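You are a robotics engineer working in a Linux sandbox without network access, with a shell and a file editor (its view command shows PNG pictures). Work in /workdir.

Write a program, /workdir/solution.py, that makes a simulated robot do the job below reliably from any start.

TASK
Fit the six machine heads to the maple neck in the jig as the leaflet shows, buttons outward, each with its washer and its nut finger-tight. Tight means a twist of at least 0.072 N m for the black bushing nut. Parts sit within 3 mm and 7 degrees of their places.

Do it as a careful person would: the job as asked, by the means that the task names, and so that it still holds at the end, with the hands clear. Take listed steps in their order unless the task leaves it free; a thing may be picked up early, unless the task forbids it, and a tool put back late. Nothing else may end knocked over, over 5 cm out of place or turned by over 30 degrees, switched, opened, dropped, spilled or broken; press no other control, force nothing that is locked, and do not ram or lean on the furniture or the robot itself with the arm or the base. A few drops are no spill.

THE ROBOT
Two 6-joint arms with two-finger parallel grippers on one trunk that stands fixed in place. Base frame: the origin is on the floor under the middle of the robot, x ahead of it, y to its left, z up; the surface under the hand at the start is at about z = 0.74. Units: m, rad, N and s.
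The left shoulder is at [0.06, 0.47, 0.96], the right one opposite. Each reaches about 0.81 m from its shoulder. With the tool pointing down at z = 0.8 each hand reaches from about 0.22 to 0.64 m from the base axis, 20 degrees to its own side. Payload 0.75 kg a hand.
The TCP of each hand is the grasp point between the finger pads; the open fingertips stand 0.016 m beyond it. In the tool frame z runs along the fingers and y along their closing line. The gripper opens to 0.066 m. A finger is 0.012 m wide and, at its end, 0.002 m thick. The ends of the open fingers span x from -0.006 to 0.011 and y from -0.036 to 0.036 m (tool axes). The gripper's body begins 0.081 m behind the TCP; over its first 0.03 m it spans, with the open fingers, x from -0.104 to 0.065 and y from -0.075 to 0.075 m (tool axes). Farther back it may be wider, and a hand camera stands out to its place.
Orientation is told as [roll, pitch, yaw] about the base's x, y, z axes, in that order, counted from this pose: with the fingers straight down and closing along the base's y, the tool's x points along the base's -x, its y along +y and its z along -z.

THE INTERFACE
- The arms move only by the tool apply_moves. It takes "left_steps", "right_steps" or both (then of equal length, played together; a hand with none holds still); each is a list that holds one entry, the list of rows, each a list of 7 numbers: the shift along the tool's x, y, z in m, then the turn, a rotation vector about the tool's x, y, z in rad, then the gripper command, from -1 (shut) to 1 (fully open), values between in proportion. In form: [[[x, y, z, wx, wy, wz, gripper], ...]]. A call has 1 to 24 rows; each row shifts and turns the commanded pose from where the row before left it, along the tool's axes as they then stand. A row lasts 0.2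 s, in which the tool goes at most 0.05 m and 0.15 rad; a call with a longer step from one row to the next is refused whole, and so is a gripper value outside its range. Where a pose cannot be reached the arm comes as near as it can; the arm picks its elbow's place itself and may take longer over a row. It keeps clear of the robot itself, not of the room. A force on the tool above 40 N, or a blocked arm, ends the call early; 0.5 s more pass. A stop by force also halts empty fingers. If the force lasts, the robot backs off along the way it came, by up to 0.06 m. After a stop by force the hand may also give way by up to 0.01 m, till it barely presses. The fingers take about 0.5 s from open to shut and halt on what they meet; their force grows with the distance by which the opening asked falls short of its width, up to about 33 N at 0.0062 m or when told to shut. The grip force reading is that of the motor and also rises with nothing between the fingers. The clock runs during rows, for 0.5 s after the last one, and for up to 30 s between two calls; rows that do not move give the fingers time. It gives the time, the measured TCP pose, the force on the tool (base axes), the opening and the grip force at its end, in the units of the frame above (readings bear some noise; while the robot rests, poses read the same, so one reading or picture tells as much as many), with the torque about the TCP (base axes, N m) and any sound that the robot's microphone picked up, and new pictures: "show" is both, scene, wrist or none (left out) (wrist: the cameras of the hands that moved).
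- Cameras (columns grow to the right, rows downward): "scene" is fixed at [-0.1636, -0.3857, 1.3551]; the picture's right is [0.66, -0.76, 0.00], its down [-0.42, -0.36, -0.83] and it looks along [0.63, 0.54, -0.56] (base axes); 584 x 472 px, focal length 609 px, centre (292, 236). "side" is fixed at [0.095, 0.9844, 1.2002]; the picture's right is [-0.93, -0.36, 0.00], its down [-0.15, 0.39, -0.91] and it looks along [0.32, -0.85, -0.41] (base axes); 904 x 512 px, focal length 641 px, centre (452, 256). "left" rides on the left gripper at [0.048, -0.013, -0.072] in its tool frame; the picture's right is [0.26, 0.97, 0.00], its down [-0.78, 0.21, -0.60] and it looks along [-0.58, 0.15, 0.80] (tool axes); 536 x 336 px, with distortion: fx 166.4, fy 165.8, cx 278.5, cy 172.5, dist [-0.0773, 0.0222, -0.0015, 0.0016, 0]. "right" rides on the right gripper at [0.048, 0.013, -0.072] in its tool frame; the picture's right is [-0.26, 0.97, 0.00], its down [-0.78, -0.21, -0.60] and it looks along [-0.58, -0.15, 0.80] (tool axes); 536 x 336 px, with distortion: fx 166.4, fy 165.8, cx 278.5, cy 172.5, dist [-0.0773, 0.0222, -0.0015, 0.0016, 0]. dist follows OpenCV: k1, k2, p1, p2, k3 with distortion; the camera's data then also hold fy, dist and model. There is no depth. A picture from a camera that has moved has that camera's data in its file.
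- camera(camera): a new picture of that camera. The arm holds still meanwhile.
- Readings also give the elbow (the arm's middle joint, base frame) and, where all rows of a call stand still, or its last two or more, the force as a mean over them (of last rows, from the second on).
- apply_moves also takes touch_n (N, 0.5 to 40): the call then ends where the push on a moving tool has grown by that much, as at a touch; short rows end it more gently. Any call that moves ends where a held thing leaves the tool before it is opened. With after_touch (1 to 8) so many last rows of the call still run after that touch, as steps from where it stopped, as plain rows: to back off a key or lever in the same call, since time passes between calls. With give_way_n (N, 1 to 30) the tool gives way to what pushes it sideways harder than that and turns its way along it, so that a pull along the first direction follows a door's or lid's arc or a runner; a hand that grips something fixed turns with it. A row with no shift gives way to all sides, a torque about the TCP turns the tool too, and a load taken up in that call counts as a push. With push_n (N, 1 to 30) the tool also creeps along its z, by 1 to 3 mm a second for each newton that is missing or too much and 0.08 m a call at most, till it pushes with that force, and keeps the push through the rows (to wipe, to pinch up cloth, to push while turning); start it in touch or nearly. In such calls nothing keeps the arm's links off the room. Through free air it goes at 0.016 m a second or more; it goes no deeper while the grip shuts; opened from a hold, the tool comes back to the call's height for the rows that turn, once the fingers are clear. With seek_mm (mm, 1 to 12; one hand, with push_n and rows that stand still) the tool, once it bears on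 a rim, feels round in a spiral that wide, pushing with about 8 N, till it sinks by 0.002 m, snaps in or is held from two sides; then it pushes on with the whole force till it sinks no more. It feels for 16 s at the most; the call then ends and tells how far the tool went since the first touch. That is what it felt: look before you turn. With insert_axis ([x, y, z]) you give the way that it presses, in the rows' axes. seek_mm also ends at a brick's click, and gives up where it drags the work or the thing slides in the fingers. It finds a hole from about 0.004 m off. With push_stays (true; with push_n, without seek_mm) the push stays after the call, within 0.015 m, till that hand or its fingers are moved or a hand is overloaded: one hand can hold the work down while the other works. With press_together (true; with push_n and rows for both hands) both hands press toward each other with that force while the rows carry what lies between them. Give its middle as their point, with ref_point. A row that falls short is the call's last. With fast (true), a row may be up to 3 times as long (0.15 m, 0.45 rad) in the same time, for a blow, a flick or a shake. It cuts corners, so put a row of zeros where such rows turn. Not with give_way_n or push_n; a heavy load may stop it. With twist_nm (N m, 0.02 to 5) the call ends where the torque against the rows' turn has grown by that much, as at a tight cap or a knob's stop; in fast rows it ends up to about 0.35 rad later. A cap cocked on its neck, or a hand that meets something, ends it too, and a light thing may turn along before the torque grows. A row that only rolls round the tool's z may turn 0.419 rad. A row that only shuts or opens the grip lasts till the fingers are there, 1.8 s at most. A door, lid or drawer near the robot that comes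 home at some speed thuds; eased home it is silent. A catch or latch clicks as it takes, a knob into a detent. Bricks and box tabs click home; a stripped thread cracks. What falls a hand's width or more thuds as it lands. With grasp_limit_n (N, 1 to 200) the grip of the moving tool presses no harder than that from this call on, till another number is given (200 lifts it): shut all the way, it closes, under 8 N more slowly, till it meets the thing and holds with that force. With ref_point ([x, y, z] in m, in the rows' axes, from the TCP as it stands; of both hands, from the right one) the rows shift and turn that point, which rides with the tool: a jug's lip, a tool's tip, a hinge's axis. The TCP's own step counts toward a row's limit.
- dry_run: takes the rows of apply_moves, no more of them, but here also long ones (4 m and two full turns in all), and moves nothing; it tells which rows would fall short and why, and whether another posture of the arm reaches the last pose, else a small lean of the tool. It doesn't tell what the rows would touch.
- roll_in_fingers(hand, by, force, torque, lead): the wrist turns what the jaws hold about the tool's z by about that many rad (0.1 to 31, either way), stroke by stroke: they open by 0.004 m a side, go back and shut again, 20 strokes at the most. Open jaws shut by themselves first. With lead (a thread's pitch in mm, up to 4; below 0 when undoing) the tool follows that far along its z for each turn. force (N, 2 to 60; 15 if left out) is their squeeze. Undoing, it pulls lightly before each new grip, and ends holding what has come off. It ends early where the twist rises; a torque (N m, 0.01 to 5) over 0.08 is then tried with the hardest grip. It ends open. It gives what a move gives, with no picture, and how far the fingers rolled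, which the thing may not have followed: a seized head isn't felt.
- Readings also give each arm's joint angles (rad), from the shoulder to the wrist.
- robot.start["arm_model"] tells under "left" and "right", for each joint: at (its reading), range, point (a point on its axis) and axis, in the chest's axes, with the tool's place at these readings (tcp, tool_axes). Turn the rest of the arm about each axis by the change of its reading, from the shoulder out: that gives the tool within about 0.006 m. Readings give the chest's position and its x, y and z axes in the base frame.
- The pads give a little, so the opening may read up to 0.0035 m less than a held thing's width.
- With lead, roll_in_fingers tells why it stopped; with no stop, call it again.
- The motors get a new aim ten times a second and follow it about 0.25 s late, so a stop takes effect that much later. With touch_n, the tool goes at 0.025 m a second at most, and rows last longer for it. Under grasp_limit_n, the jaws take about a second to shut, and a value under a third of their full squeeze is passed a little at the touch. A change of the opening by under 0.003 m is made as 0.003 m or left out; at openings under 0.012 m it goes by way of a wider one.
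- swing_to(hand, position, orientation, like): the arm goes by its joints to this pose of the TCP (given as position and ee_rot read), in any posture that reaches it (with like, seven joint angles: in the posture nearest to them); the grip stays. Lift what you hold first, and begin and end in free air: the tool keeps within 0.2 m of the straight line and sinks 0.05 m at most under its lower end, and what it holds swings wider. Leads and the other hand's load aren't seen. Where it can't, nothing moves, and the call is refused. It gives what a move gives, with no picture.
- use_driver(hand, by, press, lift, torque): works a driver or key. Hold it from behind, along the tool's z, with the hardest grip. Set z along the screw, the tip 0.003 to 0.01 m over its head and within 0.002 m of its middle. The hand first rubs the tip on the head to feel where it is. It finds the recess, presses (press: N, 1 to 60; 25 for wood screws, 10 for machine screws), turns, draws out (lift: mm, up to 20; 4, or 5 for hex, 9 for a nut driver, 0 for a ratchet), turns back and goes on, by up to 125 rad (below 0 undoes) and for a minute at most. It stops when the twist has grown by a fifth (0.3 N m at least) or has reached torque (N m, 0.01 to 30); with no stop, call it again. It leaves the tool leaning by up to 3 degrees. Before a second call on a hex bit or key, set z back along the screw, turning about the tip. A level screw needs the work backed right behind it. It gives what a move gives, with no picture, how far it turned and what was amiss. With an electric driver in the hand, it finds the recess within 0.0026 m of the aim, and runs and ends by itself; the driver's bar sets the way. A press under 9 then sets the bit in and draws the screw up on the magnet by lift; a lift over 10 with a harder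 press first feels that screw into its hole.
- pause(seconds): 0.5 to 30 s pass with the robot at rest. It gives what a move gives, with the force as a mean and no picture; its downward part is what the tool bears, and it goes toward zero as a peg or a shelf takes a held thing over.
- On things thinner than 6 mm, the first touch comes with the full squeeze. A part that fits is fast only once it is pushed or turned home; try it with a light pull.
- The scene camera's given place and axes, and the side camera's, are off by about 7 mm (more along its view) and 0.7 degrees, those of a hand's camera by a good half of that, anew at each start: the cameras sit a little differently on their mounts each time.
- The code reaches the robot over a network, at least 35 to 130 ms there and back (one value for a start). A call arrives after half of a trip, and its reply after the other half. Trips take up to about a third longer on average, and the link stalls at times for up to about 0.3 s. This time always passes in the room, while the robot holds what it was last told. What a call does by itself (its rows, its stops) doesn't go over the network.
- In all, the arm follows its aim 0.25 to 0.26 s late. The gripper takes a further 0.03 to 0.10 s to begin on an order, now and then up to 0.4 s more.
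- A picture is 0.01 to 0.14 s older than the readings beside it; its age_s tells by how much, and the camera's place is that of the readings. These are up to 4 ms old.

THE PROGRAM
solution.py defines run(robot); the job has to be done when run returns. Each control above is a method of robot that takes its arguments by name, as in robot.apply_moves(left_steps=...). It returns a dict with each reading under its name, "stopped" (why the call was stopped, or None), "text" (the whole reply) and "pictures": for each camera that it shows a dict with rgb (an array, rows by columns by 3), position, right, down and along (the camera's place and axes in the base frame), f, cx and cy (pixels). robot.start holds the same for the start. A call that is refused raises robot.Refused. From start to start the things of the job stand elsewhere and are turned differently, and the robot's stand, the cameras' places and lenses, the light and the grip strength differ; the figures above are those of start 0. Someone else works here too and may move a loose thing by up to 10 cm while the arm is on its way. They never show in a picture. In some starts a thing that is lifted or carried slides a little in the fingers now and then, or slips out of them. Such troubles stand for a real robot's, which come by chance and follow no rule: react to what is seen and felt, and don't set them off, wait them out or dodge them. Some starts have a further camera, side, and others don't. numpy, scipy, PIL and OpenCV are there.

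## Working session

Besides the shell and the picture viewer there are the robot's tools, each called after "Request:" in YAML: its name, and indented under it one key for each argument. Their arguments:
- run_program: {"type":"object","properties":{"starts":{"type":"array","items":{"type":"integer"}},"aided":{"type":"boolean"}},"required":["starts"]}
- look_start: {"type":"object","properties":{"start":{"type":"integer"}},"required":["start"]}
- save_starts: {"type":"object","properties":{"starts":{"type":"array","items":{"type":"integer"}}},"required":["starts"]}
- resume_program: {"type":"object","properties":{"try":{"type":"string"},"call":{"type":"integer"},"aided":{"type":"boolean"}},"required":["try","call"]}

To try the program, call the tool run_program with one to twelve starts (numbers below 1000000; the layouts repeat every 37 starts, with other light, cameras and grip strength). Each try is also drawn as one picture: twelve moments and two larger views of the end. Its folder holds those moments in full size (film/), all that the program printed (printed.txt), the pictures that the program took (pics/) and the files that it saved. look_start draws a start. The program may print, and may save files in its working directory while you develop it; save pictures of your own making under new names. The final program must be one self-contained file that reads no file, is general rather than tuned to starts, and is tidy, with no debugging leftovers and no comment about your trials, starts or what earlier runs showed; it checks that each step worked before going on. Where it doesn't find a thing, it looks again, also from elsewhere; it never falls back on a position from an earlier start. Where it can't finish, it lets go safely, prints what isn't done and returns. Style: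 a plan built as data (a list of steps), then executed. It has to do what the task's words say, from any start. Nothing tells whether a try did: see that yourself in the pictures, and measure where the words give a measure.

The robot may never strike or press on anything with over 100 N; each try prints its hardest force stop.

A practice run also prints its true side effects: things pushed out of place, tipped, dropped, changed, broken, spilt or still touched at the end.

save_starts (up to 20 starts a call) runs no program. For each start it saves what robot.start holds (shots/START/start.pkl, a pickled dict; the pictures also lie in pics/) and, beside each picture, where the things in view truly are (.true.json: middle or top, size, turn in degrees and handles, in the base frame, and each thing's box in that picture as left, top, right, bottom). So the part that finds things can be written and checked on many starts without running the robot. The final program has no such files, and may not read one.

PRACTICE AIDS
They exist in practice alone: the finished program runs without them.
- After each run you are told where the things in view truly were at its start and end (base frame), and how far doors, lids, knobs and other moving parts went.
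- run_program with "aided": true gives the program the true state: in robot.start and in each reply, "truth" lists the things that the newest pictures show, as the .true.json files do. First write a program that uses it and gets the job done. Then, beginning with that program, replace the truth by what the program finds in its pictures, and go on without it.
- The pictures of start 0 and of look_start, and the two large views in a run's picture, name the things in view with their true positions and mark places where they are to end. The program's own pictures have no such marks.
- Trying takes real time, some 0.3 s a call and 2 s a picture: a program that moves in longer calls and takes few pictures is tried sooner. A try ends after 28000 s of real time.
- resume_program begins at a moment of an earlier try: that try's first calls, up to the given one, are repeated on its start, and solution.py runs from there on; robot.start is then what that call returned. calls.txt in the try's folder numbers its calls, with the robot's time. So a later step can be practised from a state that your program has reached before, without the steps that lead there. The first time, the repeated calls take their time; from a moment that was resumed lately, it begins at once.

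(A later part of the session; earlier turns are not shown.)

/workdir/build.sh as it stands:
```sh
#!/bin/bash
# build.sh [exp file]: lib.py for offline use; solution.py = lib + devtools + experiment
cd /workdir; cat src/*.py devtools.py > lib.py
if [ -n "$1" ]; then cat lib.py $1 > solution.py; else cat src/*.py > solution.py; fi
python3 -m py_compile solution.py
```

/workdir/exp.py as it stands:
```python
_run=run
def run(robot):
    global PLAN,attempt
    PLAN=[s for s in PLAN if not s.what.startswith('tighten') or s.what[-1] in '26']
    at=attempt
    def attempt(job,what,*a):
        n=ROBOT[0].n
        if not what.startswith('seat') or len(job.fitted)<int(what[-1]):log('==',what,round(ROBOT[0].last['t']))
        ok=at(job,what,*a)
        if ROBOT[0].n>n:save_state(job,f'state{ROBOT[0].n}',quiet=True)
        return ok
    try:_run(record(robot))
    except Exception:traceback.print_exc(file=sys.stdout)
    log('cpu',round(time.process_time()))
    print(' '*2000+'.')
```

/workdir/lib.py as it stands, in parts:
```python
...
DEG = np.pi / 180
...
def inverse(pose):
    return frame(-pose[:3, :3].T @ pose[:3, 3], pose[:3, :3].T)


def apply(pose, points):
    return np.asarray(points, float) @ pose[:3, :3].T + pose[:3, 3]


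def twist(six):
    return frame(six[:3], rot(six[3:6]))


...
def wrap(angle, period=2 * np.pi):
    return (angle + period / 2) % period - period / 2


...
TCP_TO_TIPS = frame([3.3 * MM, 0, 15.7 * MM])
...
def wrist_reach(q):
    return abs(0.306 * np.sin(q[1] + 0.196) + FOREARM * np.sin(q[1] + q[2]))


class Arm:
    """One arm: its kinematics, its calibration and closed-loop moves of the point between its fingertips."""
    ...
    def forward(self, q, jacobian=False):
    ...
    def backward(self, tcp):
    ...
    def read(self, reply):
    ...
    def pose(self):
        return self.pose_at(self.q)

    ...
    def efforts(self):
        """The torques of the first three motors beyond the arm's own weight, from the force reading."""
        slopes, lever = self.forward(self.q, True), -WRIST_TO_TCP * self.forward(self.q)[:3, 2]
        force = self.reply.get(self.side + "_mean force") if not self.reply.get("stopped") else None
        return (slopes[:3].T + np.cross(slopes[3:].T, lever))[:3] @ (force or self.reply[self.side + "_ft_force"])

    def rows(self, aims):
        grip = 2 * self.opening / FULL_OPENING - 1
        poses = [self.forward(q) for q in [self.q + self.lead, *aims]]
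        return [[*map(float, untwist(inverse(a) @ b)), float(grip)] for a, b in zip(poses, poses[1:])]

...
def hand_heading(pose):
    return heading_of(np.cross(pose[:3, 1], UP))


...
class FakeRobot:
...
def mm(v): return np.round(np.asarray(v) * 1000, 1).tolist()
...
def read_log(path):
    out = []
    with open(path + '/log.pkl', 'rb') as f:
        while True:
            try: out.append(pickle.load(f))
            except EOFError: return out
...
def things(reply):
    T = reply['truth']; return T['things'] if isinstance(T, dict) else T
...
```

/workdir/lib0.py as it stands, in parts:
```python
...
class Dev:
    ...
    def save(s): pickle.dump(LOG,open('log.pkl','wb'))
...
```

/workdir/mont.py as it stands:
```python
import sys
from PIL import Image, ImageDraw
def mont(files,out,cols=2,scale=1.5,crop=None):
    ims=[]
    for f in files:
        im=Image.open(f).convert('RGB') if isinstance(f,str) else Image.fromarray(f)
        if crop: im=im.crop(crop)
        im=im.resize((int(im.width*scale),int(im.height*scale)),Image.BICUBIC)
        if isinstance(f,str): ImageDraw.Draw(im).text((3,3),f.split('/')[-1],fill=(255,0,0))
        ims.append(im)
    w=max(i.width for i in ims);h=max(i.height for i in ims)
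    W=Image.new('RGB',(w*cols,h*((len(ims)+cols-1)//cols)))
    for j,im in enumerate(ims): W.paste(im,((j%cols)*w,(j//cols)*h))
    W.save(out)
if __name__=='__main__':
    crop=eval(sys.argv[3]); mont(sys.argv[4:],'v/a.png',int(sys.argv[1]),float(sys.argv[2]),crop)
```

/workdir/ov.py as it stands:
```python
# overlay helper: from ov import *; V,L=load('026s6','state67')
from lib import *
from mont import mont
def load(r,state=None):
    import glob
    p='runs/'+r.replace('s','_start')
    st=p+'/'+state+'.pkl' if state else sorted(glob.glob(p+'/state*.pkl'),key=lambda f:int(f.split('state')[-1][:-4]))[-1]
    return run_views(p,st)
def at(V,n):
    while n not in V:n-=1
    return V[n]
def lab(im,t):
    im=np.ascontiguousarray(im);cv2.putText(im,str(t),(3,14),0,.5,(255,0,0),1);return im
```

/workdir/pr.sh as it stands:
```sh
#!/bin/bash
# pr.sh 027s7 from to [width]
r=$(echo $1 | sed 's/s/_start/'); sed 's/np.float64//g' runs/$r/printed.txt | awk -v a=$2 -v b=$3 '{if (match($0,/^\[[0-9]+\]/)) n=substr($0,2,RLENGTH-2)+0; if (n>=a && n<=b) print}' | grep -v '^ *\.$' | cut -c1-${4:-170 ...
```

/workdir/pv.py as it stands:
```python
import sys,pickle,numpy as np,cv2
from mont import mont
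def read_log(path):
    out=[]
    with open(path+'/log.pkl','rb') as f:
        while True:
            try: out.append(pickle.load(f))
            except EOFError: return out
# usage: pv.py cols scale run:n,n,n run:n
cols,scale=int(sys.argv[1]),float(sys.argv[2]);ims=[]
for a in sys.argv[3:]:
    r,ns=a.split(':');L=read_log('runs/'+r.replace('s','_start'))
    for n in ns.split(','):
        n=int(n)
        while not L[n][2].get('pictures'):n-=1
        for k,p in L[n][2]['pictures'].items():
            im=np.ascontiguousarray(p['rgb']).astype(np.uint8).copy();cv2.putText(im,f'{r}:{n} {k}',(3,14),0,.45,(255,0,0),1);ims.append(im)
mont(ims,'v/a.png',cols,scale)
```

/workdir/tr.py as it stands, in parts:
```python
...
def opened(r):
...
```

```bash
cd /workdir; ./pr.sh 027s12 384 440 150 | grep -v shows | head -60; echo; ./pr.sh 027s12 200 330 130 | grep -v "shows\|^\[[0-9]*\]     " | head -50; grep -n "40 N" -B8 -A8 runs/027_start22/printed.txt | cut -c1-200 | sed 's/np.float64//g'
```

```text
[384]   carried [2.6, -0.3, 8.2] [2.9, -16.8, 4.0] [ 0.2  0.1 -0.9] 7 0.0 stopped in row 5 (left hand): the held thing left the tool; the commanded po
lay the heel on its rest: the neck did not follow
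[384] == recover 921
[394] == lay the heel on its rest 947
[399] neck 0.8 [136.0, 88.7, -0.5, -2.0, -5.2, 85.9] 1.0
[399] hold 0.15 0.48 0 0
[400] hover [2.3, 0.1, -0.6, 0.8, -0.2, -2.7] 0.93
[404] gripped 51.4 [-1.1, 0.7, -2.7]
[405]   carried [-0.7, 0.5, -1.8] [-1.3, 1.7, -2.1] [-0.1  5.4  1.7] 12 51.3 None
[406]   carried [-0.8, 0.7, -2.3] [-2.9, 1.5, -1.6] [-0.4  5.   2.1] 10 51.3 None
[407]   carried [-0.3, -0.9, -2.9] [-2.5, 2.5, -1.5] [-0.1  5.   2.3] 9 51.3 None
[408]   carried [1.2, -1.3, 1.2] [-2.2, -1.5, -4.9] [ 0.1  3.8 -0.6] 15 51.2 None
[409]   carried [0.4, -0.2, 1.4] [2.9, -0.7, -4.3] [ 0.  -0.2 -0.4] 1 51.2 None
[414] neck 0.77 [112.6, 124.9, 3.2, 47.7, 10.2, 264.6] 0.99
[414] == lower the neck over the posts 992
[414] hold 0.33 0.17 20 0
[415] hover [0.2, 1.5, 1.8, 0.5, 0.6, -1.7] 0.94
[419] gripped 42.8 [-0.7, 1.3, -3.9]
[422]   carried [0.4, -0.4, -1.1] [3.3, 1.5, 0.9] [-0.2  3.3 -0. ] 15 42.8 None
[423]   carried [0.4, 2.2, -3.8] [13.1, 0.1, 2.6] [-0.5  4.9 -0. ] 19 42.8 None
[424]   carried [0.7, 0.0, 0.2] [6.8, -6.1, -3.9] [ 0.   4.6 -0.1] 16 42.8 None
[425]   seen [-2.1, 125.2, 76.9, -120.8, 0.3, 2.9] expected [-2.0, -1.0, 1.8] 0.98 ([-1.6, 370.3, 61.5], -90.0, 7)
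[426]   carried [-0.3, 2.8, -2.2] [2.3, 5.7, 2.6] [0.  0.9 2.4] 15 42.8 None
[427]   seen [0.9, 2.4, 72.6, -80.8, 6.5, 5.2] expected [0.6, -0.3, -0.9] 0.97 ([0.2, 248.3, 65.5], -90.0, 5)
[428]   carried [-0.1, 1.9, -3.0] [6.5, 9.9, -0.9] [-0.4  0.3  1.3] 9 42.8 None
[433]   seen [0.3, 0.1, 67.6, -71.5, 0.2, 0.8] expected [-0.1, 0.3, -1.3] 0.87 ([1.2, 246.3, 62.5], -90.0, 4)
[434]   carried [0.2, -1.1, 2.3] [-3.8, -0.5, 0.7] [ 0.4  1.6 -0.1] 7 42.8 None
[437]   seen [1.1, 0.1, 65.0, -67.8, -6.0, 3.5] expected [0.3, 0.4, -1.5] 0.92 ([1.2, 245.3, 60.5], -90.0, 4)
[438]   carried [0.2, 0.3, 0.6] [0.0, 0.6, 0.9] [-0.1  1.9  0.8] 4 42.8 None
[439]   seen [0.3, 0.1, 65.9, -68.1, -1.2, 1.7] expected [-0.1, -0.2, -0.7] 0.93 ([0.2, 246.3, 61.5], -90.0, 4)
[440]   carried [-0.4, 0.0, -0.8] [-3.6, 1.7, -0.4] [-0.1  0.6  1.8] 12 42.8 None

[208] == seat machine head 5 506
[208] carry machine head 3.3 left 0 30 -101 [-138.8, 578.0, 0.3] [-130.0, 120.0, 0.0]
[211]   hover [0.6, 0.3, -0.0] 0.86 0.95 ([-123.4, 583.4, 22.5], -94.0, 0)
[216]   gripped 7.6 [0.5, 0.8, 15.2]
[217]   in hand [0.3, -0.0, 0.2] [-0.  0.  0.] 0.8 7.6 [-137.9, 577.2, 15.4] ([-122.4, 582.4, 38.5], -94.0, 0)
[220]   in hand [0.0, 0.0, 0.1] [-0.  0.  0.] 0.93 7.6 [-128.8, 119.6, 33.3] ([-132.9, 111.4, 56.5], 164.0, 1)
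[223]   touch [1.6, -1.0, 0.0] [-0.  -5.1 -3.7]
[224]   touch [1.6, -1.0, 0.0] [ 0.1 -4.7 -2.7]
[226] carry machine head 0.3 right 6 68 -75 [-128.4, 118.9, 0.0] [-22.0, 0.0, 12.0]
[231]   hover [0.2, 1.0, 0.0] 0.93 0.98 ([-132.9, 110.4, 22.5], 165.0, 0)
[236]   gripped 18.6 [-1.5, -0.2, 12.2]
[241] looked round [-128.1, 119.9, 0.0] [0, 0, 0] [('head', [-129.0, 118.4, -0.1], (1.0), ''), ('nut', [-116.2, 40.7, 0.0], (1.0),
seat machine head 5: the fingers missed the machine head
[241] == recover 583
[241] == seat machine head 5 583
[241] carry machine head 1.3 right 6 98 -66 [-129.0, 118.4, -0.1] [-22.0, 0.0, 12.0]
[244]   hover [-0.2, 0.3, -0.0] 0.9 0.96 ([-135.9, 110.4, 22.5], 157.0, 0)
[249]   gripped 7.6 [1.0, 0.6, 15.2]
[250]   in hand [0.1, 0.1, 0.2] [-0. -0.  1.] 0.87 7.6 [-129.5, 118.4, 14.9] ([-135.9, 110.4, 38.5], 156.0, 1)
[252]   at seat [-21.8, 0.1, 12.0] 0.76 [-0.2, 0.4, 0.3] 7.6 ([-38.0, 7.3, 66.5], 90.0, 0)
[272] == seat machine head 6 648
seat machine head 6: no machine head is found within reach
[272] == recover 648
[272] == seat machine head 6 648
[285] survey [0, 0, 0] [('sher', [-165.9, 53.4, 7.7], (1.0), '')]
[285] carry machine head 3.4 left 0 338 -22 [-139.5, 460.9, 0.9] [-130.0, 120.0, 0.0]
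[287]   hover [0.1, -0.1, -0.0] 0.92 0.92 ([-149.5, 480.4, 22.5], 37.0, 0)
[292]   gripped 7.6 [-0.2, -0.6, 14.4]
[293]   in hand [-0.1, -0.1, 0.6] [ 0.  0. -0.] 0.92 7.6 [-139.8, 461.5, 14.0] ([-150.5, 481.4, 36.5], 37.0, 0)
[296]   in hand [0.0, -0.0, 0.2] [ 0. -0.  0.] 0.93 7.6 [-128.4, 121.7, 29.9] ([-132.9, 143.4, 53.5], 15.0, 0)
[299]   touch [1.3, -1.1, -0.3] [ 0.4 -4.8 -3.5]
[301] carry machine head 1.3 right 6 352 75 [-128.7, 118.8, -0.0] [-22.0, -42.0, 12.0]
[306]   hover [-0.6, 1.0, 0.0] 0.92 0.93 ([-133.9, 141.4, 22.5], 15.0, 0)
[311]   gripped 7.6 [0.9, 0.4, 13.5]
[312]   in hand [-0.4, 0.0, 0.5] [ 0.  1. -1.] 0.89 7.6 [-127.6, 118.5, 13.2] ([-131.9, 140.4, 36.5], 17.0, 1)
[315]   at seat [-21.9, -42.2, 12.6] 0.11 [-0.3, -0.0, -0.1] 7.6 ([-38.1, -33.7, 56.5], 81.0, 9)
seat machine head 6: the machine head has slid in the fingers
[315] == recover 777
[318]   in hand [-1.8, -0.1, 3.0] [-1. -0.  6.] 0.85 7.6 [-129.6, 74.6, 24.8] ([-132.9, 97.4, 46.5], 1.0, 9)
[321]   touch [-0.1, 1.1, 2.3] [ 0.1 -4.3 -0.7]
[323] == seat machine head 6 791
[323] carry machine head 0.2 right 0 0 80 [-130.1, 76.2, 0.0] [-22.0, -42.0, 12.0]
[325]   hover [0.8, -1.4, -0.0] 0.91 0.96 ([-131.9, 96.4, 22.5], 6.0, 0)
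[330]   gripped 7.6 [-0.3, 0.2, 15.1]
37-[144]     [0.3, -0.0, 6.0, 0.3, 0.2, 0.0] [0.1 3.3 1.1] ([44.3, 45.4, 43.3], -90.0, 0)
38-[145]     [-0.1, -2.0, 4.3, -0.5, -0.1, 0.0] [-0.1  2.5 -0.5] ([43.3, 43.4, 41.3], -90.0, 1)
39-[146]     [2.5, -0.5, 9.3, -0.1, -0.7, 0.1] [ 0.   1.4 -0.1] ([46.3, 44.4, 47.3], -90.0, 1)
40-[147]     [1.0, -0.7, 3.0, -0.2, -0.5, 0.1] [-0.5 -4.5 -2.8] ([44.3, 44.4, 41.3], -90.0, 1)
41-[152]     [-0.1, 0.3, 6.2, -0.0, 0.1, 1.2] [-0.2  0.7  0.5] ([44.3, 45.4, 43.3], -89.0, 0)
42-[153]     [1.5, -2.2, 3.9, -0.7, -0.2, 1.7] [-0.7 -3.2 -2.2] ([45.3, 43.4, 41.3], -88.0, 1)
43-[154]     [-0.7, 1.4, 1.6, 0.6, 0.0, 1.2] [-0.2 -1.6  0.5] ([43.3, 46.4, 40.3], -90.0, 3)
44-[155]     [0.7, -0.2, -0.3, -0.1, -0.2, 1.6] [ 0.2 -3.  -2.5] ([44.3, 45.4, 37.3], -90.0, 0)
45:seat machine head 3: the left arm was stopped on its way: stopped in row 1 (left hand): the force on the tool passed its limit at 40 N (the readings are from after the stop); the commanded pose is 
46-[160] == recover 420
47-[166] == seat machine head 4 438
48-[166] carry machine head 0.9 left 12 142 168 [-148.1, 437.3, 0.1] [-22.0, 0.0, 12.0]
49-[171]   hover [-0.2, 0.6, 0.0] 0.84 0.94 ([-126.5, 442.0, 25.3], -78.0, 0)
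50-[176]   gripped 7.7 [4.4, 1.0, 16.8]
51-[177]   in hand [-0.3, -0.0, -0.1] [0. 0. 0.] 0.93 7.7 [-150.9, 439.2, 14.4] ([-128.5, 444.0, 39.3], -78.0, 1)
52-[180]   at seat [-23.4, 1.0, 10.8] 0.79 [0.0, -0.1, -0.1] 7.7 ([-32.6, 3.2, 69.3], 90.0, 1)
53-[191]     [0.4, -0.4, 6.4, -0.3, -0.5, 0.1] [0.3 3.2 0.4] ([-32.6, 4.2, 44.3], 90.0, 0)
```

```bash
cd /workdir; cat tr.py; cat > t60.py <<'EOF'
from lib import *
import sys
for s in (4,7,12,20,22,31):
    L=read_log(f'runs/027_start{s}');R=FakeRobot(L[0][2]);arms={k:Arm(R,k) for k in('left','right')}
    D={k:[] for k in arms}
    for n,(name,kw,r) in enumerate(L[1:],1):
        for k,a in arms.items():
            if k+'_steps' not in kw or r.get('stopped'):
                a.read(r);continue
            q0=a.q.copy();p0=a.forward(q0);a.read(r);p1=a.forward(a.q);rows=np.array(kw[k+'_steps'][0])
            if len(rows)<=6 and a.q[2]>0.6 and a.width<0.03 or len(rows)<=6 and a.q[2]>.6 and a.width>.06:
                D[k].append([n,*(a.q-q0),*a.efforts(),wrist_reach(a.q),p1[2,3]-0.74,a.q[2]])
    for k in arms:
        d=np.array(D[k]);out=f's{s} {k:5s}'
        if len(d)<20:continue
        for j in (1,2):
            for sg in (1,-1):
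                m=(d[:,1+j]*sg>0.006)
                e=d[m,7+j]/((170*(2.5+25*d[m,10])*1e-3) if j==1 else 170*5.5e-3)
                out+=f' | J{j+1}{"+" if sg>0 else "-"} n={m.sum():3d} '+' '.join(f'{x:5.2f}' for x in np.percentile(e,[15,50,85])) if m.sum()>3 else ''
        print(out)
EOF
./build.sh exp.py; python3 t60.py
```

```text
from ov import *
import glob,re
def opened(r):
    p='runs/'+r.replace('s','_start');L=read_log(p);R=FakeRobot(L[0][2])
    job=load_state(R,sorted(glob.glob(p+'/state*.pkl'),key=lambda f:int(f.split('state')[-1][:-4]))[-1])
    o=inverse(job.arms[0].base)[:3,3];o=np.array([round((o[0]-.012)/.05)*.05+.012,round((o[1]-.005)/.05)*.05+.005,.74])
    lines=[(int(m.group(1)),m.group(2)) for l in open(p+'/printed.txt') for m in [re.match(r'\[(\d+)\] (.*)',l.replace('np.float64',''))] if m]
    def arm(n):
        a=job.arms['right_steps' in L[n][1]];a.read(L[n][2]);return a
    def true(n,word,near):
        T=[(np.array(t['centre'])-o,t['yaw'],t['tilt']) for t in things(L[n][2]) if word in t['name']]
        return min(T,key=lambda t:np.linalg.norm(t[0]-near)) if T else (np.full(3,np.nan),0,0)
    return L,job,lines,arm,true
def nums(s):return [float(x) for x in re.findall(r'-?\d+\.?\d*',s)]
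s4 left  | J2+ n= 32 -0.77 -0.63 -0.52 | J2- n= 23  0.93  1.17  1.23 | J3+ n= 19 -1.32 -1.17 -0.31 | J3- n= 24  0.06  1.49  1.64
s4 right | J2+ n=137 -1.00 -0.59 -0.42 | J2- n=115  0.86  1.08  1.24 | J3+ n=133 -1.36 -0.78 -0.11 | J3- n=168 -0.27  0.81  1.45
s12 left  | J2+ n= 53 -0.78 -0.62 -0.51 | J2- n= 33  0.87  1.12  1.23 | J3+ n= 30 -1.10 -0.81 -0.54 | J3- n= 34  0.57  1.26  1.53
s12 right | J2+ n=149 -1.03 -0.58 -0.43 | J2- n=110  0.71  1.00  1.14 | J3+ n= 95 -1.40 -1.06 -0.41 | J3- n=167 -0.09  0.94  1.64
s20 left  | J2+ n=142 -1.23 -0.66 -0.51 | J2- n= 97  0.76  1.05  1.21 | J3+ n= 85 -1.30 -1.03 -0.52 | J3- n=118 -0.34  1.19  1.49
s20 right | J2+ n= 37 -1.16 -0.58 -0.38 | J2- n= 35  0.85  0.97  1.12 | J3+ n= 28 -1.08 -0.80 -0.05 | J3- n= 24  0.60  1.14  1.48
s22 left  | J2+ n= 93 -0.77 -0.61 -0.45 | J2- n= 58  0.97  1.10  1.23 | J3+ n= 56 -1.19 -0.59  0.47 | J3- n= 63 -0.02  1.18  1.51
s22 right | J2+ n= 26 -0.64 -0.51 -0.40 | J2- n= 43  0.71  0.91  1.12 | J3+ n= 40 -1.07 -0.83 -0.25 | J3- n= 25  0.47  0.94  1.32
s31 left  | J2+ n=111 -1.45 -0.67 -0.53 | J2- n= 84 -0.14  1.11  1.25 | J3+ n= 71 -2.45 -1.00 -0.56 | J3- n= 96 -1.66  0.61  1.53
s31 right | J2+ n= 79 -0.97 -0.58 -0.42 | J2- n= 61  0.90  1.06  1.21 | J3+ n= 58 -1.18 -0.85 -0.28 | J3- n= 98  0.00  0.83  1.53
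```

```bash
cd /workdir; cat > t61.py <<'EOF'
from lib import *
import sys
D=[]
for s in (4,7,12,20,22,31,11,17,25,27):
    L=read_log(f'runs/027_start{s}');R=FakeRobot(L[0][2]);arms={k:Arm(R,k) for k in('left','right')}
    for n,(name,kw,r) in enumerate(L[1:],1):
        for k,a in arms.items():
            if k+'_steps' not in kw or r.get('stopped'):
                a.read(r);continue
            q0=a.q.copy();e0=a.efforts();a.read(r);p1=a.forward(a.q)@TCP_TO_TIPS;rows=np.array(kw[k+'_steps'][0])
            if a.q[2]>0.6 and not 0.03<a.width<.06:
                D.append([s,n,len(rows),p1[2,3]-.74,wrist_reach(a.q),*(a.q-q0)[:3],*a.efforts(),*e0,a.width,np.hypot(*(p1[:2,3]-a.shoulder[:2]))])
D=np.array(D);np.save('v/eff.npy',D)
free=(D[:,3]>0.068)|((D[:,3]>0.008)&(D[:,3]<0.03)&(D[:,14]>0.02))
u=170*(2.5+25*D[:,4])*1e-3
print('free',free.sum())
for j,uu in ((1,u),(2,np.full(len(D),170*5.5e-3))):
  for lo,hi in ((-1,-.02),(-.02,-.006),(-.006,-.003),(-.003,-.001),(-.001,-.0004),(-.0004,.0004),(.0004,.001),(.001,.003),(.003,.006),(.006,.02),(.02,1)):
    m=free&(D[:,5+j]>lo)&(D[:,5+j]<=hi)
    if m.sum()>3:print(j+1,lo,hi,m.sum(),np.round(np.percentile(D[m,8+j]/uu[m],[2,15,50,85,98]),2).tolist())
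m=free&(D[:,6]>.006)&(D[:,2]<12)
for lo in (.2,.3,.35,.4,.45,.5,.55):
    k=m&(D[:,4]>lo)&(D[:,4]<lo+.05);k2=free&(D[:,6]<-.006)&(D[:,4]>lo)&(D[:,4]<lo+.05)
    if k.sum()>3:print(lo,k.sum(),np.percentile(D[k,9],[15,50,85]),np.percentile(D[k2,9],[15,50,85]))
EOF
python3 t61.py
```

```text
free 3773
2 -1 -0.02 1700 [0.63, 0.83, 0.97, 1.15, 1.28]
2 -0.02 -0.006 71 [0.4, 0.86, 0.98, 1.23, 1.32]
2 -0.006 -0.003 22 [-0.45, 0.23, 0.98, 1.09, 1.17]
2 -0.003 -0.001 28 [-1.09, 0.75, 1.05, 1.13, 1.24]
2 -0.001 -0.0004 70 [-0.44, 0.1, 1.06, 1.14, 1.19]
2 -0.0004 0.0004 112 [-1.41, -0.56, -0.04, 1.07, 1.14]
2 0.0004 0.001 44 [-7.23, -0.8, -0.41, 0.0, 1.04]
2 0.001 0.003 59 [-3.7, -0.79, -0.49, -0.24, 0.72]
2 0.003 0.006 59 [-1.42, -0.89, -0.57, -0.42, -0.33]
2 0.006 0.02 295 [-0.86, -0.71, -0.6, -0.48, -0.28]
2 0.02 1 1148 [-0.77, -0.63, -0.51, -0.41, -0.29]
3 -1 -0.02 1021 [-1.0, 0.47, 1.08, 1.55, 1.84]
3 -0.02 -0.006 199 [-0.99, 0.29, 1.04, 1.58, 1.81]
3 -0.006 -0.003 88 [-1.03, -0.22, 0.75, 1.32, 1.65]
3 -0.003 -0.001 106 [-1.17, -0.06, 0.78, 1.45, 1.64]
3 -0.001 -0.0004 94 [-1.08, -0.22, 0.47, 1.31, 1.64]
3 -0.0004 0.0004 186 [-1.24, -0.75, -0.03, 1.03, 1.53]
3 0.0004 0.001 82 [-1.68, -1.11, -0.6, 0.16, 1.43]
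3 0.001 0.003 93 [-2.71, -1.24, -0.91, 0.12, 1.22]
3 0.003 0.006 81 [-4.25, -1.26, -0.89, -0.18, 1.03]
3 0.006 0.02 143 [-1.69, -1.25, -1.01, -0.26, 0.37]
3 0.02 1 1116 [-1.35, -1.16, -0.93, -0.58, -0.16]
0.2 6 [-0.9 -0.9 -0.7] [1.  1.3 1.4]
0.3 58 [-1.3 -1.1 -1. ] [1.4 1.6 1.9]
0.35 61 [-1.5 -1.3 -1. ] [1.6 1.8 2.2]
0.4 80 [-1.5 -1.4 -1. ] [1.9 2.1 2.4]
0.45 79 [-1.8 -1.5 -1.2] [2.2 2.4 2.8]
0.5 77 [-1.9 -1.6 -1.3] [2.4 2.7 3.2]
0.55 258 [-1.9 -1.5 -1.2] [2.7 3.1 3.5]
```

```bash
cd /workdir; cat > t62.py <<'EOF'
from lib import *
D=[]
for s in (4,12,20,22,31):
    L=read_log(f'runs/027_start{s}');R=FakeRobot(L[0][2]);arms={k:Arm(R,k) for k in('left','right')}
    def eff(a):
        T=np.array(a.reply[a.side+'_torque']);F=np.array(a.reply.get(a.side+'_mean force') or a.reply[a.side+'_ft_force']);F1=np.array(a.reply[a.side+'_ft_force'])
        J=a.forward(a.q,True);return np.r_[a.efforts(),(J.T@np.r_[F1,T])[3:],(J[3:].T@T)[3:]]
    for n,(name,kw,r) in enumerate(L[1:],1):
        for k,a in arms.items():
            if k+'_steps' not in kw or r.get('stopped'):
                a.read(r);continue
            q0=a.q.copy();e0=eff(a);rows=np.array(kw[k+'_steps'][0]);p=a.forward(q0)
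            for row in rows:p=p@twist(row[:6])
            aim=a.backward(p);a.read(r)
            if aim is None or min(a.q[2],q0[2])<.6:continue
            da=wrap(aim-q0)
            if np.abs(da).max()<0.12: D.append([s*10000+n,np.abs(rows[:,:6]).max(),*(da-(a.q-q0)),*(eff(a)-e0),a.q[2]])
D=np.array(D);mv=D[:,1]>1e-7
print(len(D),mv.sum())
for j in range(9):
    x,y=D[mv,2+(j if j<6 else j-3)],D[mv,8+j]
    ok=(np.abs(x)<np.percentile(np.abs(x),99))&(np.abs(y)<np.percentile(np.abs(y),99))
    x,y=x[ok],y[ok];c=np.corrcoef(x,y)[0,1];b=(x@y)/(x@x);b2=(y@y)/(x@y)
    res=D[:,8+j]/b2-D[:,2+(j if j<6 else j-3)];nx=(np.diff(D[:,0])==1)&mv[1:]&mv[:-1]
    print(j+1,'corr %.2f K %.1f..%.1f  sd x %.1f res %.1f mrad; still res %.1f; lag1 %.2f'%(c,b,b2,x.std()*1e3,1.48*np.median(np.abs(res[mv]))*1e3,1.48*np.median(np.abs(res[~mv]))*1e3,np.corrcoef(np.clip(res[1:][nx],-.01,.01),np.clip(res[:-1][nx],-.01,.01))[0,1]))
EOF
python3 t62.py
```

```text
3202 2515
1 corr -0.16 K -33.0..-1267.3  sd x 1.8 res 1.0 mrad; still res 0.7; lag1 -0.14
2 corr -0.92 K -144.7..-171.9  sd x 15.2 res 5.3 mrad; still res 4.1; lag1 -0.27
3 corr -0.32 K -47.3..-458.0  sd x 7.4 res 5.2 mrad; still res 2.9; lag1 -0.25
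4 corr -0.16 K -6.9..-256.3  sd x 3.8 res 3.1 mrad; still res 1.8; lag1 -0.27
5 corr -0.22 K -69.0..-1370.7  sd x 6.7 res 6.2 mrad; still res 3.6; lag1 -0.37
6 corr -0.02 K -0.2..-704.2  sd x 4.4 res 3.8 mrad; still res 2.1; lag1 -0.19
7 corr -0.25 K -6.3..-97.7  sd x 3.8 res 3.1 mrad; still res 2.1; lag1 -0.28
8 corr -0.22 K -8.2..-169.8  sd x 6.7 res 6.2 mrad; still res 3.8; lag1 -0.35
9 corr -0.02 K -0.2..-704.2  sd x 4.4 res 3.8 mrad; still res 2.1; lag1 -0.19
```

```bash
cd /workdir; grep -v '^\[' runs/027_start3/printed.txt | grep -v '^ *\.*$' | cut -c1-100 | head -8; ./pr.sh 027s3 60 135 140 | grep -v shows | head -70; cat t31.py | head -30
```

```text
seat machine head 2: the machine head has slid in the fingers
seat machine head 2: the machine head does not sit well in the fingers
seat machine head 2: a machine head does not sit in its pocket
seat machine head 4: no machine head is found within reach
seat machine head 4: no machine head is found within reach
seat machine head 4: no machine head is found within reach
seat machine head 4: no machine head is found within reach
seat machine head 4: no machine head is found within reach
[61]     [0.3, -1.1, 7.2, -0.8, 0.0, -0.5] [-0.5 -0.8 -0.5] ([34.0, 35.3, 42.2], -90.0, 1)
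[62]     [0.6, -0.4, 4.4, -0.4, -0.2, -0.0] [-0.1 -4.2 -1.6] ([34.0, 36.3, 39.2], -90.0, 1)
[63]     [-0.1, -0.4, 1.2, -0.0, -0.4, -0.0] [-0.1 -3.1 -1.5] ([34.0, 36.3, 36.2], -90.0, 1)
[64]     [-0.6, 0.7, 1.4, 0.2, -0.2, -0.0] [ 0.6 -1.8  0.4] ([33.0, 37.3, 36.2], -90.0, 1)
[68]     [-0.1, -0.4, 6.6, -0.2, -0.4, 1.5] [ 0.3 -0.1  0.2] ([34.0, 36.3, 41.2], -89.0, 1)
[69]     [1.3, -1.0, 4.8, -0.2, -0.5, 1.3] [ 0.1 -4.3 -0.1] ([35.0, 35.3, 39.2], -89.0, 2)
[70]     [1.0, -0.8, 1.3, -0.0, -0.2, 1.3] [ 0.4 -3.1 -2.1] ([34.0, 36.3, 36.2], -90.0, 2)
[71]     [0.8, -0.6, 1.4, 0.1, -0.2, 1.4] [ 0.3 -2.2 -0.4] ([34.0, 36.3, 36.2], -90.0, 3)
[76]     [-0.3, 0.2, 5.8, -0.3, 0.3, -1.6] [-0.4 -0.8  0.7] ([34.0, 36.3, 40.2], -93.0, 2)
[77]     [0.7, -0.3, 1.3, -0.1, 0.1, -1.4] [-0.1 -4.   0.1] ([34.0, 35.3, 36.2], -92.0, 2)
[85] == seat machine head 2 259
[85] carry machine head 1.9 left 24 45 -115 [-81.1, 346.3, -0.3] [22.0, 0.0, 12.0]
[90]   hover [-0.9, 0.7, -0.0] 0.83 0.9 ([-85.2, 358.5, 23.2], 25.0, 0)
[95]   gripped 7.8 [8.6, 0.8, 15.0]
[96]   in hand [-0.5, 0.1, -0.3] [0. 0. 1.] 0.83 7.8 [-81.4, 347.2, 14.0] ([-85.2, 358.5, 37.2], 25.0, 0)
[99]   at seat [22.1, 0.1, 12.1] 0.17 [0.2, -0.5, 0.1] 7.8 ([36.3, -3.7, 62.2], -84.0, 1)
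seat machine head 2: the machine head has slid in the fingers
[99] == recover 291
[101]   in hand [2.0, -0.0, 4.6] [-1. -0. -4.] 0.79 7.8 [-100.4, -44.1, 25.3] ([-93.3, -36.4, 47.2], -53.0, 1)
[104]   touch [2.0, -0.3, 1.2] [ 0.1 -6.3 -2.3]
[106] == seat machine head 2 304
[106] carry machine head 0.5 right 12 60 -31 [-98.0, -45.3, 0.0] [22.0, 0.0, 12.0]
[111]   hover [-0.5, 0.5, -0.0] 0.92 0.95 ([-90.3, -39.5, 23.2], -57.0, 0)
[116]   gripped 7.8 [4.7, 0.0, 16.0]
[117]   in hand [-0.1, 0.1, 0.1] [1. 0. 1.] 0.58 7.8 [-99.3, -46.1, 13.2] ([-91.4, -40.4, 37.2], -58.0, 0)
seat machine head 2: the machine head does not sit well in the fingers
[117] == recover 326
[119]   in hand [-1.0, 0.2, 2.4] [ 2. -0.  1.] 0.82 7.8 [-100.9, -42.3, 29.6] ([-93.3, -38.4, 55.2], -59.0, 0)
[122]   touch [0.7, 0.3, -1.8] [ 0.5 -4.4 -0.2]
[124] == seat machine head 2 337
[124] carry machine head 0.4 right 12 60 -32 [-99.2, -44.7, -0.0] [22.0, 0.0, 12.0]
[126]   hover [-2.1, -1.4, -0.0] 0.93 0.92 ([-92.4, -41.4, 23.2], -57.0, 0)
[131]   gripped 7.8 [5.3, 1.4, 17.5]
[132]   in hand [-1.8, 0.1, 4.2] [2. 0. 1.] 0.71 7.8 [-98.2, -44.1, 14.1] ([-91.4, -40.4, 42.2], -57.0, 0)
[134]   at seat [21.7, -0.3, 11.8] 0.76 [0.0, 0.3, 0.0] 7.8 ([33.3, -6.7, 71.2], -89.0, 1)
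# when do held things slip?  true part position in the read tool frame, per call while held
from lib import *
OFF=np.array((.0007,.0045,.0003))
for r in sys.argv[1:]:
    L=read_log('runs/'+r.replace('s','_start'));R=FakeRobot(L[0][2]);arms={s:Arm(R,s) for s in('left','right')}
    prev={};start={};tot=0;cnt=0;ev=[]
    for n,(name,kw,rep) in enumerate(L):
        if 'left_position' not in rep or not rep.get('truth'):continue
        for s,a in arms.items():
            a.read(rep);P=a.forward(a.q)@TCP_TO_TIPS
            shut=kw.get(s+'_steps') and kw[s+'_steps'][0][-1][6]<-.99
            if not shut:
                if kw.get(s+'_steps') and s in start: tot+=rep['t']-start[s][0];cnt+=1;start.pop(s);prev.pop(s,None)
                continue
            if s not in start:
                T=things(rep);t=min(T,key=lambda t:np.linalg.norm(np.array(t['centre'])-P[:3,3])-(.03 if 'neck' in t['name'] and a.width>.03 else 0))
                start[s]=(rep['t'],t['name'],P[2,3])
            T=[t for t in things(rep) if t['name']==start[s][1]]
            if not T:continue
            ref=prev[s][0] if s in prev else None
            t=min(T,key=lambda t:np.linalg.norm(np.array(t['centre'])-(P[:3,3] if ref is None else apply(P,ref))))
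            loc=apply(inverse(P),np.array(t['centre']))
            if ref is not None and (abs(a.width-prev[s][2])>.0012 or (np.linalg.norm(loc-ref)>.005 and 'neck' not in t['name'] and np.linalg.norm(P[:3,3]-prev[s][3])<.03)):
                ev.append(f"   n={n} {start[s][1][-6:]} t {prev[s][1]-start[s][0]:.1f}..{rep['t']-start[s][0]:.1f} d={mm(loc-ref)} w {prev[s][2]*1e3:.1f}->{a.width*1e3:.1f} moved {np.linalg.norm(P[:3,3]-prev[s][3])*1e3:.0f} h={1e3*(P[2,3]-start[s][2]):.0f} tilt={t['tilt']} {rep['stopped'] or ''}")
            prev[s]=(loc,rep['t'],a.width,P[:3,3])
    print(r,cnt,'holds',round(tot),'s');print('\n'.join(ev[:14]))
```

```bash
cd /workdir; ./pr.sh 027s3 134 260 140 | grep -v "shows" | grep -v '^\[[0-9]*\]     ' | head -36; cat > t63.py <<'EOF'
from tr import *
for r in sys.argv[1:]:
    L,job,lines,arm,true=opened(r);out=[];cur=None;ev=0;holds=0
    for n in range(55,len(L)):
        name,kw,rep=L[n];k=[s for s in('left','right') if s+'_steps' in kw]
        if not k:continue
        a=arm(n);shut=kw[k[0]+'_steps'][0][-1][6]<-.99
        if shut and cur is None and 0.006<a.width<0.009:
            c,y,t=true(n,'head',a.pose[:3,3]);nm=None;cur=dict(n=n,t0=rep['t'],P=[],side=k[0]);holds+=1
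        if cur and k[0]==cur['side']:
            if not shut:
                P=np.array(cur['P']);d=P[:,2:5]-P[0,2:5];bad=(np.abs(d).max(1)>3.2)|(P[:,6]>5)|(np.abs(wrap(P[:,5]-P[0,5],360))>4)
                if bad.any():
                    i=bad.argmax();ev+=1;print(r,'n',int(P[i,0]),'t',P[i-1:i+1,1].round(1),'first',d[i].round(0),'yaw',wrap(P[i,5]-P[0,5],360).round(),'tilt',P[i,6],'w',P[i,7].round(1),'| last',d[-1].round(0),wrap(P[-1,5]-P[0,5],360).round(),P[-1,6],P[-1,7].round(1),'after',true(n+1,'head',a.pose[:3,3])[2],'handtilt',round(np.arccos(-a.pose[2,2])/DEG))
                cur=None;continue
            c,y,t=true(n,'head',a.pose[:3,3] if not cur['P'] else apply(a.pose,np.array(cur['P'][-1][2:5])/1e3))
            cur['P'].append([n,rep['t']-cur['t0'],*(apply(inverse(a.pose),c)*1e3),y-hand_heading(a.pose)/DEG,t,a.width*1e3])
    print(r,holds,'holds',ev,'events')
EOF
python3 t63.py 027s3 027s11 027s12 027s17 027s20 027s23 027s25 026s12 026s17 026s25 2>&1 | cut -c1-170
```

```text
[134]   at seat [21.7, -0.3, 11.8] 0.76 [0.0, 0.3, 0.0] 7.8 ([33.3, -6.7, 71.2], -89.0, 1)
[153]   amiss ('machine head', 1) [-2.2, -0.4, 2.6, -65.9, 182.8, -26.1] 0.93
seat machine head 2: a machine head does not sit in its pocket
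[153] == recover 388
[160] == seat machine head 2 408
[160] carry machine head 4.0 right 12 15 47 [19.8, -0.4, 14.6] [-100.0, -45.0, 0.0]
[162]   hover [-0.3, -0.6, -0.0] 0.96 0.95 ([34.3, -4.7, 35.2], -92.0, 10)
[167]   gripped 7.8 [8.3, 0.8, 14.7]
[170]   in hand [-1.6, 0.2, 2.6] [ 1. -1.  0.] 0.77 7.8 [-102.2, -42.4, 25.5] ([-96.3, -36.4, 50.2], -44.0, 2)
[173]   touch [1.9, 0.3, -1.1] [-0.2 -4.5 -0.2]
[175] carry machine head 0.5 right 12 52 -45 [-98.0, -44.6, -0.0] [22.0, 0.0, 12.0]
[177]   hover [-1.1, -1.8, -0.0] 0.93 0.97 ([-92.3, -38.4, 23.2], -44.0, 0)
[182]   gripped 7.8 [4.7, 0.5, 15.7]
[183]   in hand [-1.2, 0.1, 0.3] [2. 1. 2.] 0.9 7.8 [-99.1, -45.9, 13.1] ([-93.3, -37.4, 37.2], -45.0, 0)
[185]   at seat [22.2, -0.4, 11.8] 0.94 [0.0, 0.2, 0.1] 7.8 ([32.3, -5.6, 64.2], -89.0, 2)
[199] == seat machine head 3 483
[199] carry machine head 0.3 left 6 248 71 [-158.7, 299.9, -0.1] [-22.0, 42.0, 12.0]
[202]   hover [-0.8, -0.5, 0.0] 0.91 0.98 ([-162.0, 313.9, 23.2], 19.0, 0)
[207]   gripped 7.8 [1.6, -0.6, 16.0]
[208]   in hand [-0.3, -0.0, 0.3] [-1. -1. -0.] 0.73 7.8 [-158.3, 299.3, 14.9] ([-161.0, 314.9, 38.2], 20.0, 0)
[211]   at seat [-22.2, 41.6, 11.6] 0.61 [0.0, 0.2, 0.1] 7.8 ([-40.0, 35.7, 69.2], 90.0, 1)
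[231] == seat machine head 4 543
[231] carry machine head 3.2 left 0 7 -55 [-104.8, 582.2, -0.8] [-130.0, 30.0, 0.0]
[235]   hover [-0.5, 0.1, 0.0] 0.91 0.96 ([-110.1, 588.0, 23.2], 55.0, 0)
[240]   gripped 7.8 [1.3, -0.2, 15.7]
[241]   in hand [0.6, -0.0, 0.1] [1. 1. 0.] 0.97 7.8 [-103.9, 582.8, 14.5] ([-108.1, 589.0, 39.2], 55.0, 0)
[244]   in hand [-2.6, 0.0, 0.2] [ 0. -2. -3.] 0.34 7.8 [-128.7, 27.2, 30.9] ([-134.9, 44.4, 44.2], 0.0, 13)
[246]   touch [0.8, -0.2, 17.5] [-0.1 -0.5  0. ]
[247]   touch [0.4, -0.7, 15.8] [ 0.1 -2.8 -0.2]
[248]   touch [0.6, -1.4, 15.7] [ 0.2 -3.5 -1. ]
[249]   touch [0.1, -2.8, 14.9] [ 0.2 -6.1 -3.1]
[250]   touch [-0.0, -2.6, 15.0] [ 0.4 -3.9 -1.5]
[259] looked round [-130.0, 30.0, 0.0] [1, 0, 0] [('nut', [-94.3, 96.2, 0.8], (1.0), ''), ('nut', [-100.5, 60.6, 0.9], (1.0), ''), ('nut', [
[259] carry machine head 3.3 left 0 300 18 [-96.0, 468.6, -0.6] [-130.0, 30.0, 0.0]
027s3 n 98 t [3.6 9. ] first [4. 1. 6.] yaw 5.0 tilt 2.0 w 7.8 | last [5. 2. 6.] 4.0 0.0 7.8 after 0 handtilt 25
027s3 n 167 t [] first [0. 0. 0.] yaw 0.0 tilt 11.0 w 7.8 | last [ 0. -1. -0.] 0.0 3.0 7.8 after 0 handtilt 22
027s3 n 242 t [1.8 3.4] first [ 1.  0. 12.] yaw 0.0 tilt 13.0 w 7.8 | last [ 3.  3. 11.] -2.0 12.0 7.8 after 31 handtilt 2
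027s3 n 294 t [ 8.7 13.5] first [4. 1. 2.] yaw 5.0 tilt 1.0 w 7.8 | last [ 4. -0.  2.] 5.0 1.0 7.8 after 41 handtilt 1
027s3 10 holds 4 events
027s11 n 79 t [3.6 9. ] first [0. 0. 1.] yaw 1.0 tilt 11.0 w 7.8 | last [0. 1. 1.] -0.0 1.0 7.8 after 0 handtilt 35
027s11 n 186 t [3.5 8.9] first [-0. -0. -0.] yaw -1.0 tilt 11.0 w 7.8 | last [ 0. -1. -1.] -0.0 4.0 7.8 after 0 handtilt 27
027s11 8 holds 2 events
027s12 n 121 t [18.3 23.7] first [-0. -0. -2.] yaw -2.0 tilt 6.0 w 7.6 | last [-1. -1. -1.] -2.0 5.0 7.6 after 0 handtilt 6
027s12 n 139 t [0.  1.8] first [2. 1. 4.] yaw -2.0 tilt 7.0 w 7.6 | last [3. 2. 2.] -7.0 1.0 7.6 after 0 handtilt 30
027s12 n 314 t [3.6 9. ] first [-2.  1.  4.] yaw -9.0 tilt 10.0 w 7.6 | last [-2.  1.  4.] -9.0 9.0 7.6 after 0 handtilt 7
027s12 11 holds 3 events
027s17 n 227 t [ 8.6 10.5] first [2. 1. 3.] yaw -7.0 tilt 2.0 w 7.6 | last [2. 1. 3.] -7.0 2.0 7.6 after 0 handtilt 0
027s17 9 holds 1 events
027s20 n 93 t [3.5 8.8] first [-1. -2.  0.] yaw -0.0 tilt 6.0 w 7.5 | last [-1. -2. -0.] -1.0 1.0 7.5 after 0 handtilt 13
027s20 6 holds 1 events
027s23 n 150 t [3.7 9.1] first [-0. -0. -1.] yaw -1.0 tilt 17.0 w 7.8 | last [-1. -0.  0.] 0.0 3.0 7.8 after 0 handtilt 39
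027s23 n 181 t [ 9.8 11.5] first [ 0. -0.  1.] yaw -4.0 tilt 0.0 w 7.8 | last [-0. -1.  0.] -4.0 1.0 7.8 after 0 handtilt 13
027s23 n 262 t [1.8 3.5] first [ 3. -1. 29.] yaw -2.0 tilt 26.0 w 4.6 | last [ 9.  0. 23.] -2.0 9.0 4.6 after 0 handtilt 11
027s23 11 holds 3 events
027s25 n 268 t [3.5 9. ] first [0. 0. 1.] yaw 4.0 tilt 7.0 w 7.8 | last [-0.  0.  1.] 3.0 4.0 7.8 after 0 handtilt 21
027s25 7 holds 1 events
026s12 n 162 t [1.8 7.3] first [ 1.  0. -0.] yaw 0.0 tilt 12.0 w 7.6 | last [ 1. -0. -1.] 1.0 2.0 7.6 after 0 handtilt 37
026s12 n 202 t [0.  1.8] first [ 2.  1. 16.] yaw -3.0 tilt 26.0 w 7.6 | last [ 3. -0.  4.] -0.0 1.0 7.6 after 0 handtilt 6
026s12 n 248 t [1.8 7.2] first [2. 0. 0.] yaw 0.0 tilt 17.0 w 7.5 | last [ 2.  0. -0.] -1.0 2.0 7.6 after 0 handtilt 34
026s12 n 270 t [1.8 7.3] first [ 1.  1. -0.] yaw -0.0 tilt 9.0 w 7.6 | last [ 1.  1. -0.] -0.0 2.0 7.6 after 0 handtilt 27
026s12 9 holds 4 events
026s17 n 86 t [0.  1.8] first [15.  2. 10.] yaw 6.0 tilt 19.0 w 7.6 | last [-1.  1.  0.] 2.0 1.0 7.6 after 0 handtilt 47
026s17 n 117 t [2.  7.4] first [-1.  0. -0.] yaw -0.0 tilt 10.0 w 7.6 | last [-0.  0. -0.] -0.0 2.0 7.6 after 0 handtilt 34
026s17 n 161 t [0.  1.8] first [-0.  1.  0.] yaw -5.0 tilt 3.0 w 7.6 | last [-1.  0.  1.] -2.0 2.0 7.6 after 0 handtilt 12
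026s17 n 189 t [1.8 7.4] first [ 1. -0.  0.] yaw -7.0 tilt 32.0 w 7.6 | last [0. 0. 1.] 0.0 1.0 7.6 after 0 handtilt 33
026s17 n 213 t [0. 2.] first [ 2. -1.  5.] yaw 5.0 tilt 3.0 w 7.6 | last [2. 0. 5.] 5.0 2.0 7.6 after 0 handtilt 28
026s17 7 holds 5 events
026s25 n 78 t [26.4 28. ] first [-0.  2. -3.] yaw 8.0 tilt 4.0 w 7.8 | last [-0.  2. -3.] 7.0 5.0 7.8 after 9 handtilt 39
026s25 n 92 t [] first [0. 0. 0.] yaw 0.0 tilt 9.0 w 7.8 | last [ 1. -0.  6.] -4.0 10.0 7.5 after 0 handtilt 30
026s25 n 143 t [1.9 7.4] first [1. 1. 3.] yaw -1.0 tilt 6.0 w 7.8 | last [1. 1. 4.] -2.0 4.0 7.8 after 0 handtilt 38
026s25 n 202 t [1.8 7.3] first [-0. -0. -0.] yaw -0.0 tilt 6.0 w 7.5 | last [0. 1. 0.] -5.0 3.0 7.8 after 0 handtilt 31
026s25 n 245 t [19.3 20.9] first [-2. -1.  3.] yaw 4.0 tilt 1.0 w 7.8 | last [-4. -2.  2.] 9.0 1.0 7.8 after 19 handtilt 23
026s25 n 275 t [] first [0. 0. 0.] yaw 0.0 tilt 18.0 w 7.5 | last [-1.  1. -3.] -3.0 6.0 7.8 after 0 handtilt 24
026s25 n 315 t [1.8 7.2] first [1. 0. 0.] yaw 0.0 tilt 13.0 w 7.8 | last [1. 0. 1.] -0.0 1.0 7.8 after 0 handtilt 17
026s25 8 holds 7 events
```

```bash
cd /workdir; cat > t64.py <<'EOF'
from tr import *
L,job,lines,arm,true=opened('027s3')
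for n in [*range(243,256),259,300]:
    a=arm(n);c,y,t=true(n,'head',np.array([-.13,.04,.03]));print(n,round(L[n][2]['t'],1),mm(a.pose[:3,3]),mm(a.width),mm(c),y,t)
EOF
python3 t64.py; cat t41.py | head -12; python3 t41.py 027s3:244,250
```

```text
243 573.0 [0.4, 235.6, 127.0] 7.8 [-38.0, 41.0, 35.0] 91.0 0
244 577.7 [-129.7, 27.8, 46.9] 7.8 [-131.0, 46.0, 44.0] 0.0 13
245 579.4 [-128.5, 29.3, 38.9] 7.8 [-129.0, 47.0, 36.0] 0.0 13
246 580.6 [-128.3, 28.5, 33.3] 7.8 [-129.0, 46.0, 31.0] 0.0 13
247 581.8 [-128.7, 28.0, 31.6] 7.8 [-130.0, 46.0, 29.0] 0.0 14
248 582.9 [-128.5, 27.3, 31.5] 7.8 [-129.0, 45.0, 29.0] 0.0 14
249 584.5 [-129.1, 25.9, 30.7] 7.8 [-130.0, 44.0, 29.0] -2.0 12
250 586.0 [-129.2, 26.1, 30.9] 7.8 [-130.0, 44.0, 29.0] -2.0 12
251 587.2 [-128.5, 28.0, 27.5] 23.7 [-133.0, 44.0, 27.0] 2.0 26
252 588.3 [-127.8, 29.0, 73.5] 23.7 [-137.0, 43.0, 25.0] 3.0 31
253 589.5 [-127.9, 29.2, 113.5] 23.7 [-137.0, 43.0, 25.0] 3.0 31
254 594.9 [-79.1, 376.7, 255.9] 23.7 [-137.0, 43.0, 25.0] 3.0 31
255 596.0 [-97.0, 414.9, 261.4] 23.7 [-137.0, 43.0, 25.0] 3.0 31
259 611.9 [-118.8, 93.2, 117.3] 65.9 [-137.0, 43.0, 25.0] 3.0 31
300 723.5 [-130.3, 26.7, 113.1] 23.7 [-158.0, 40.0, 12.0] 6.0 84
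from ov import *
ims=[]
for a in sys.argv[1:]:
    r,ns=a.split(':');V,L=load(r)
    for n in map(int,ns.split(',')):
        v=at(V,n);im=draw(v,[],centre=apply(v.tips,[0,0,0.002]),half=45,scale=4)
        c=v.project(apply(v.tips,[0,0,0.002])).round().astype(int)
        for side in (-1,1):
            for p in v.project(apply(v.tips,finger_corners(v.width,side)[:4])):cv2.circle(im,tuple(np.round((p-c+45+.5)*4-.5).astype(int).tolist()),1,(0,255,0),-1)
        ims.append(lab(im,f'{r}:{n}'))
mont(ims,'v/a.png',4,1)
```

View /workdir/v/a.png

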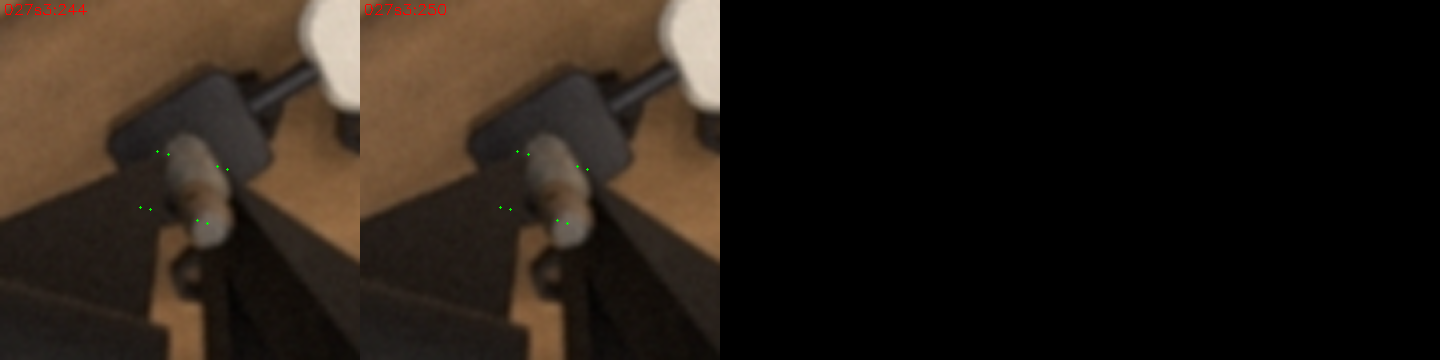

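```bash
cd /workdir; cat > t64.py <<'EOF'
from tr import *
L,job,lines,arm,true=opened('027s3')
import pickle
for f in sorted(glob.glob('runs/027_start3/state*.pkl'),key=lambda f:int(f.split('state')[-1][:-4])):
    d=pickle.load(open(f,'rb'))
    if 200<d['n']<330:print(d['n'],[(k[-4:],np.round(p[:2,3]*1e3).astype(int).tolist()) for k,p,_ in d['loose'] if abs(p[1,3]-.04)<.08])
o=inverse(job.arms[0].base)[:3,3]
for n in (0,100,231,244,259):print(n,[(t['name'][-4:],np.round((np.array(t['centre'])-o)*1e3).astype(int).tolist()) for t in things(L[n][2]) if abs(t['centre'][1]-o[1]-.04)<.08 and t['centre'][0]-o[0]<-.06])
EOF
python3 t64.py; python3 pv.py 2 1.3 027s3:244,259
```

```text
231 [('nut', [-100, 61]), ('nut', [-83, 9]), ('nut', [-129, -26]), ('sher', [-195, 23]), ('nut', [-93, 97])]
0 [('sher', [-199, 14, 1]), (' nut', [-98, 88, 3]), (' nut', [-88, 1, 3])]
100 [('sher', [-199, 14, 1]), (' nut', [-98, 88, 3]), (' nut', [-88, 1, 3])]
231 [('sher', [-199, 14, 1]), (' nut', [-98, 88, 3]), (' nut', [-88, 1, 3])]
244 [('head', [-136, 37, 44]), ('sher', [-199, 14, 1]), (' nut', [-98, 88, 3]), (' nut', [-88, 1, 3])]
259 [('head', [-142, 34, 25]), ('sher', [-199, 14, 1]), (' nut', [-98, 88, 3]), (' nut', [-88, 1, 3])]
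```

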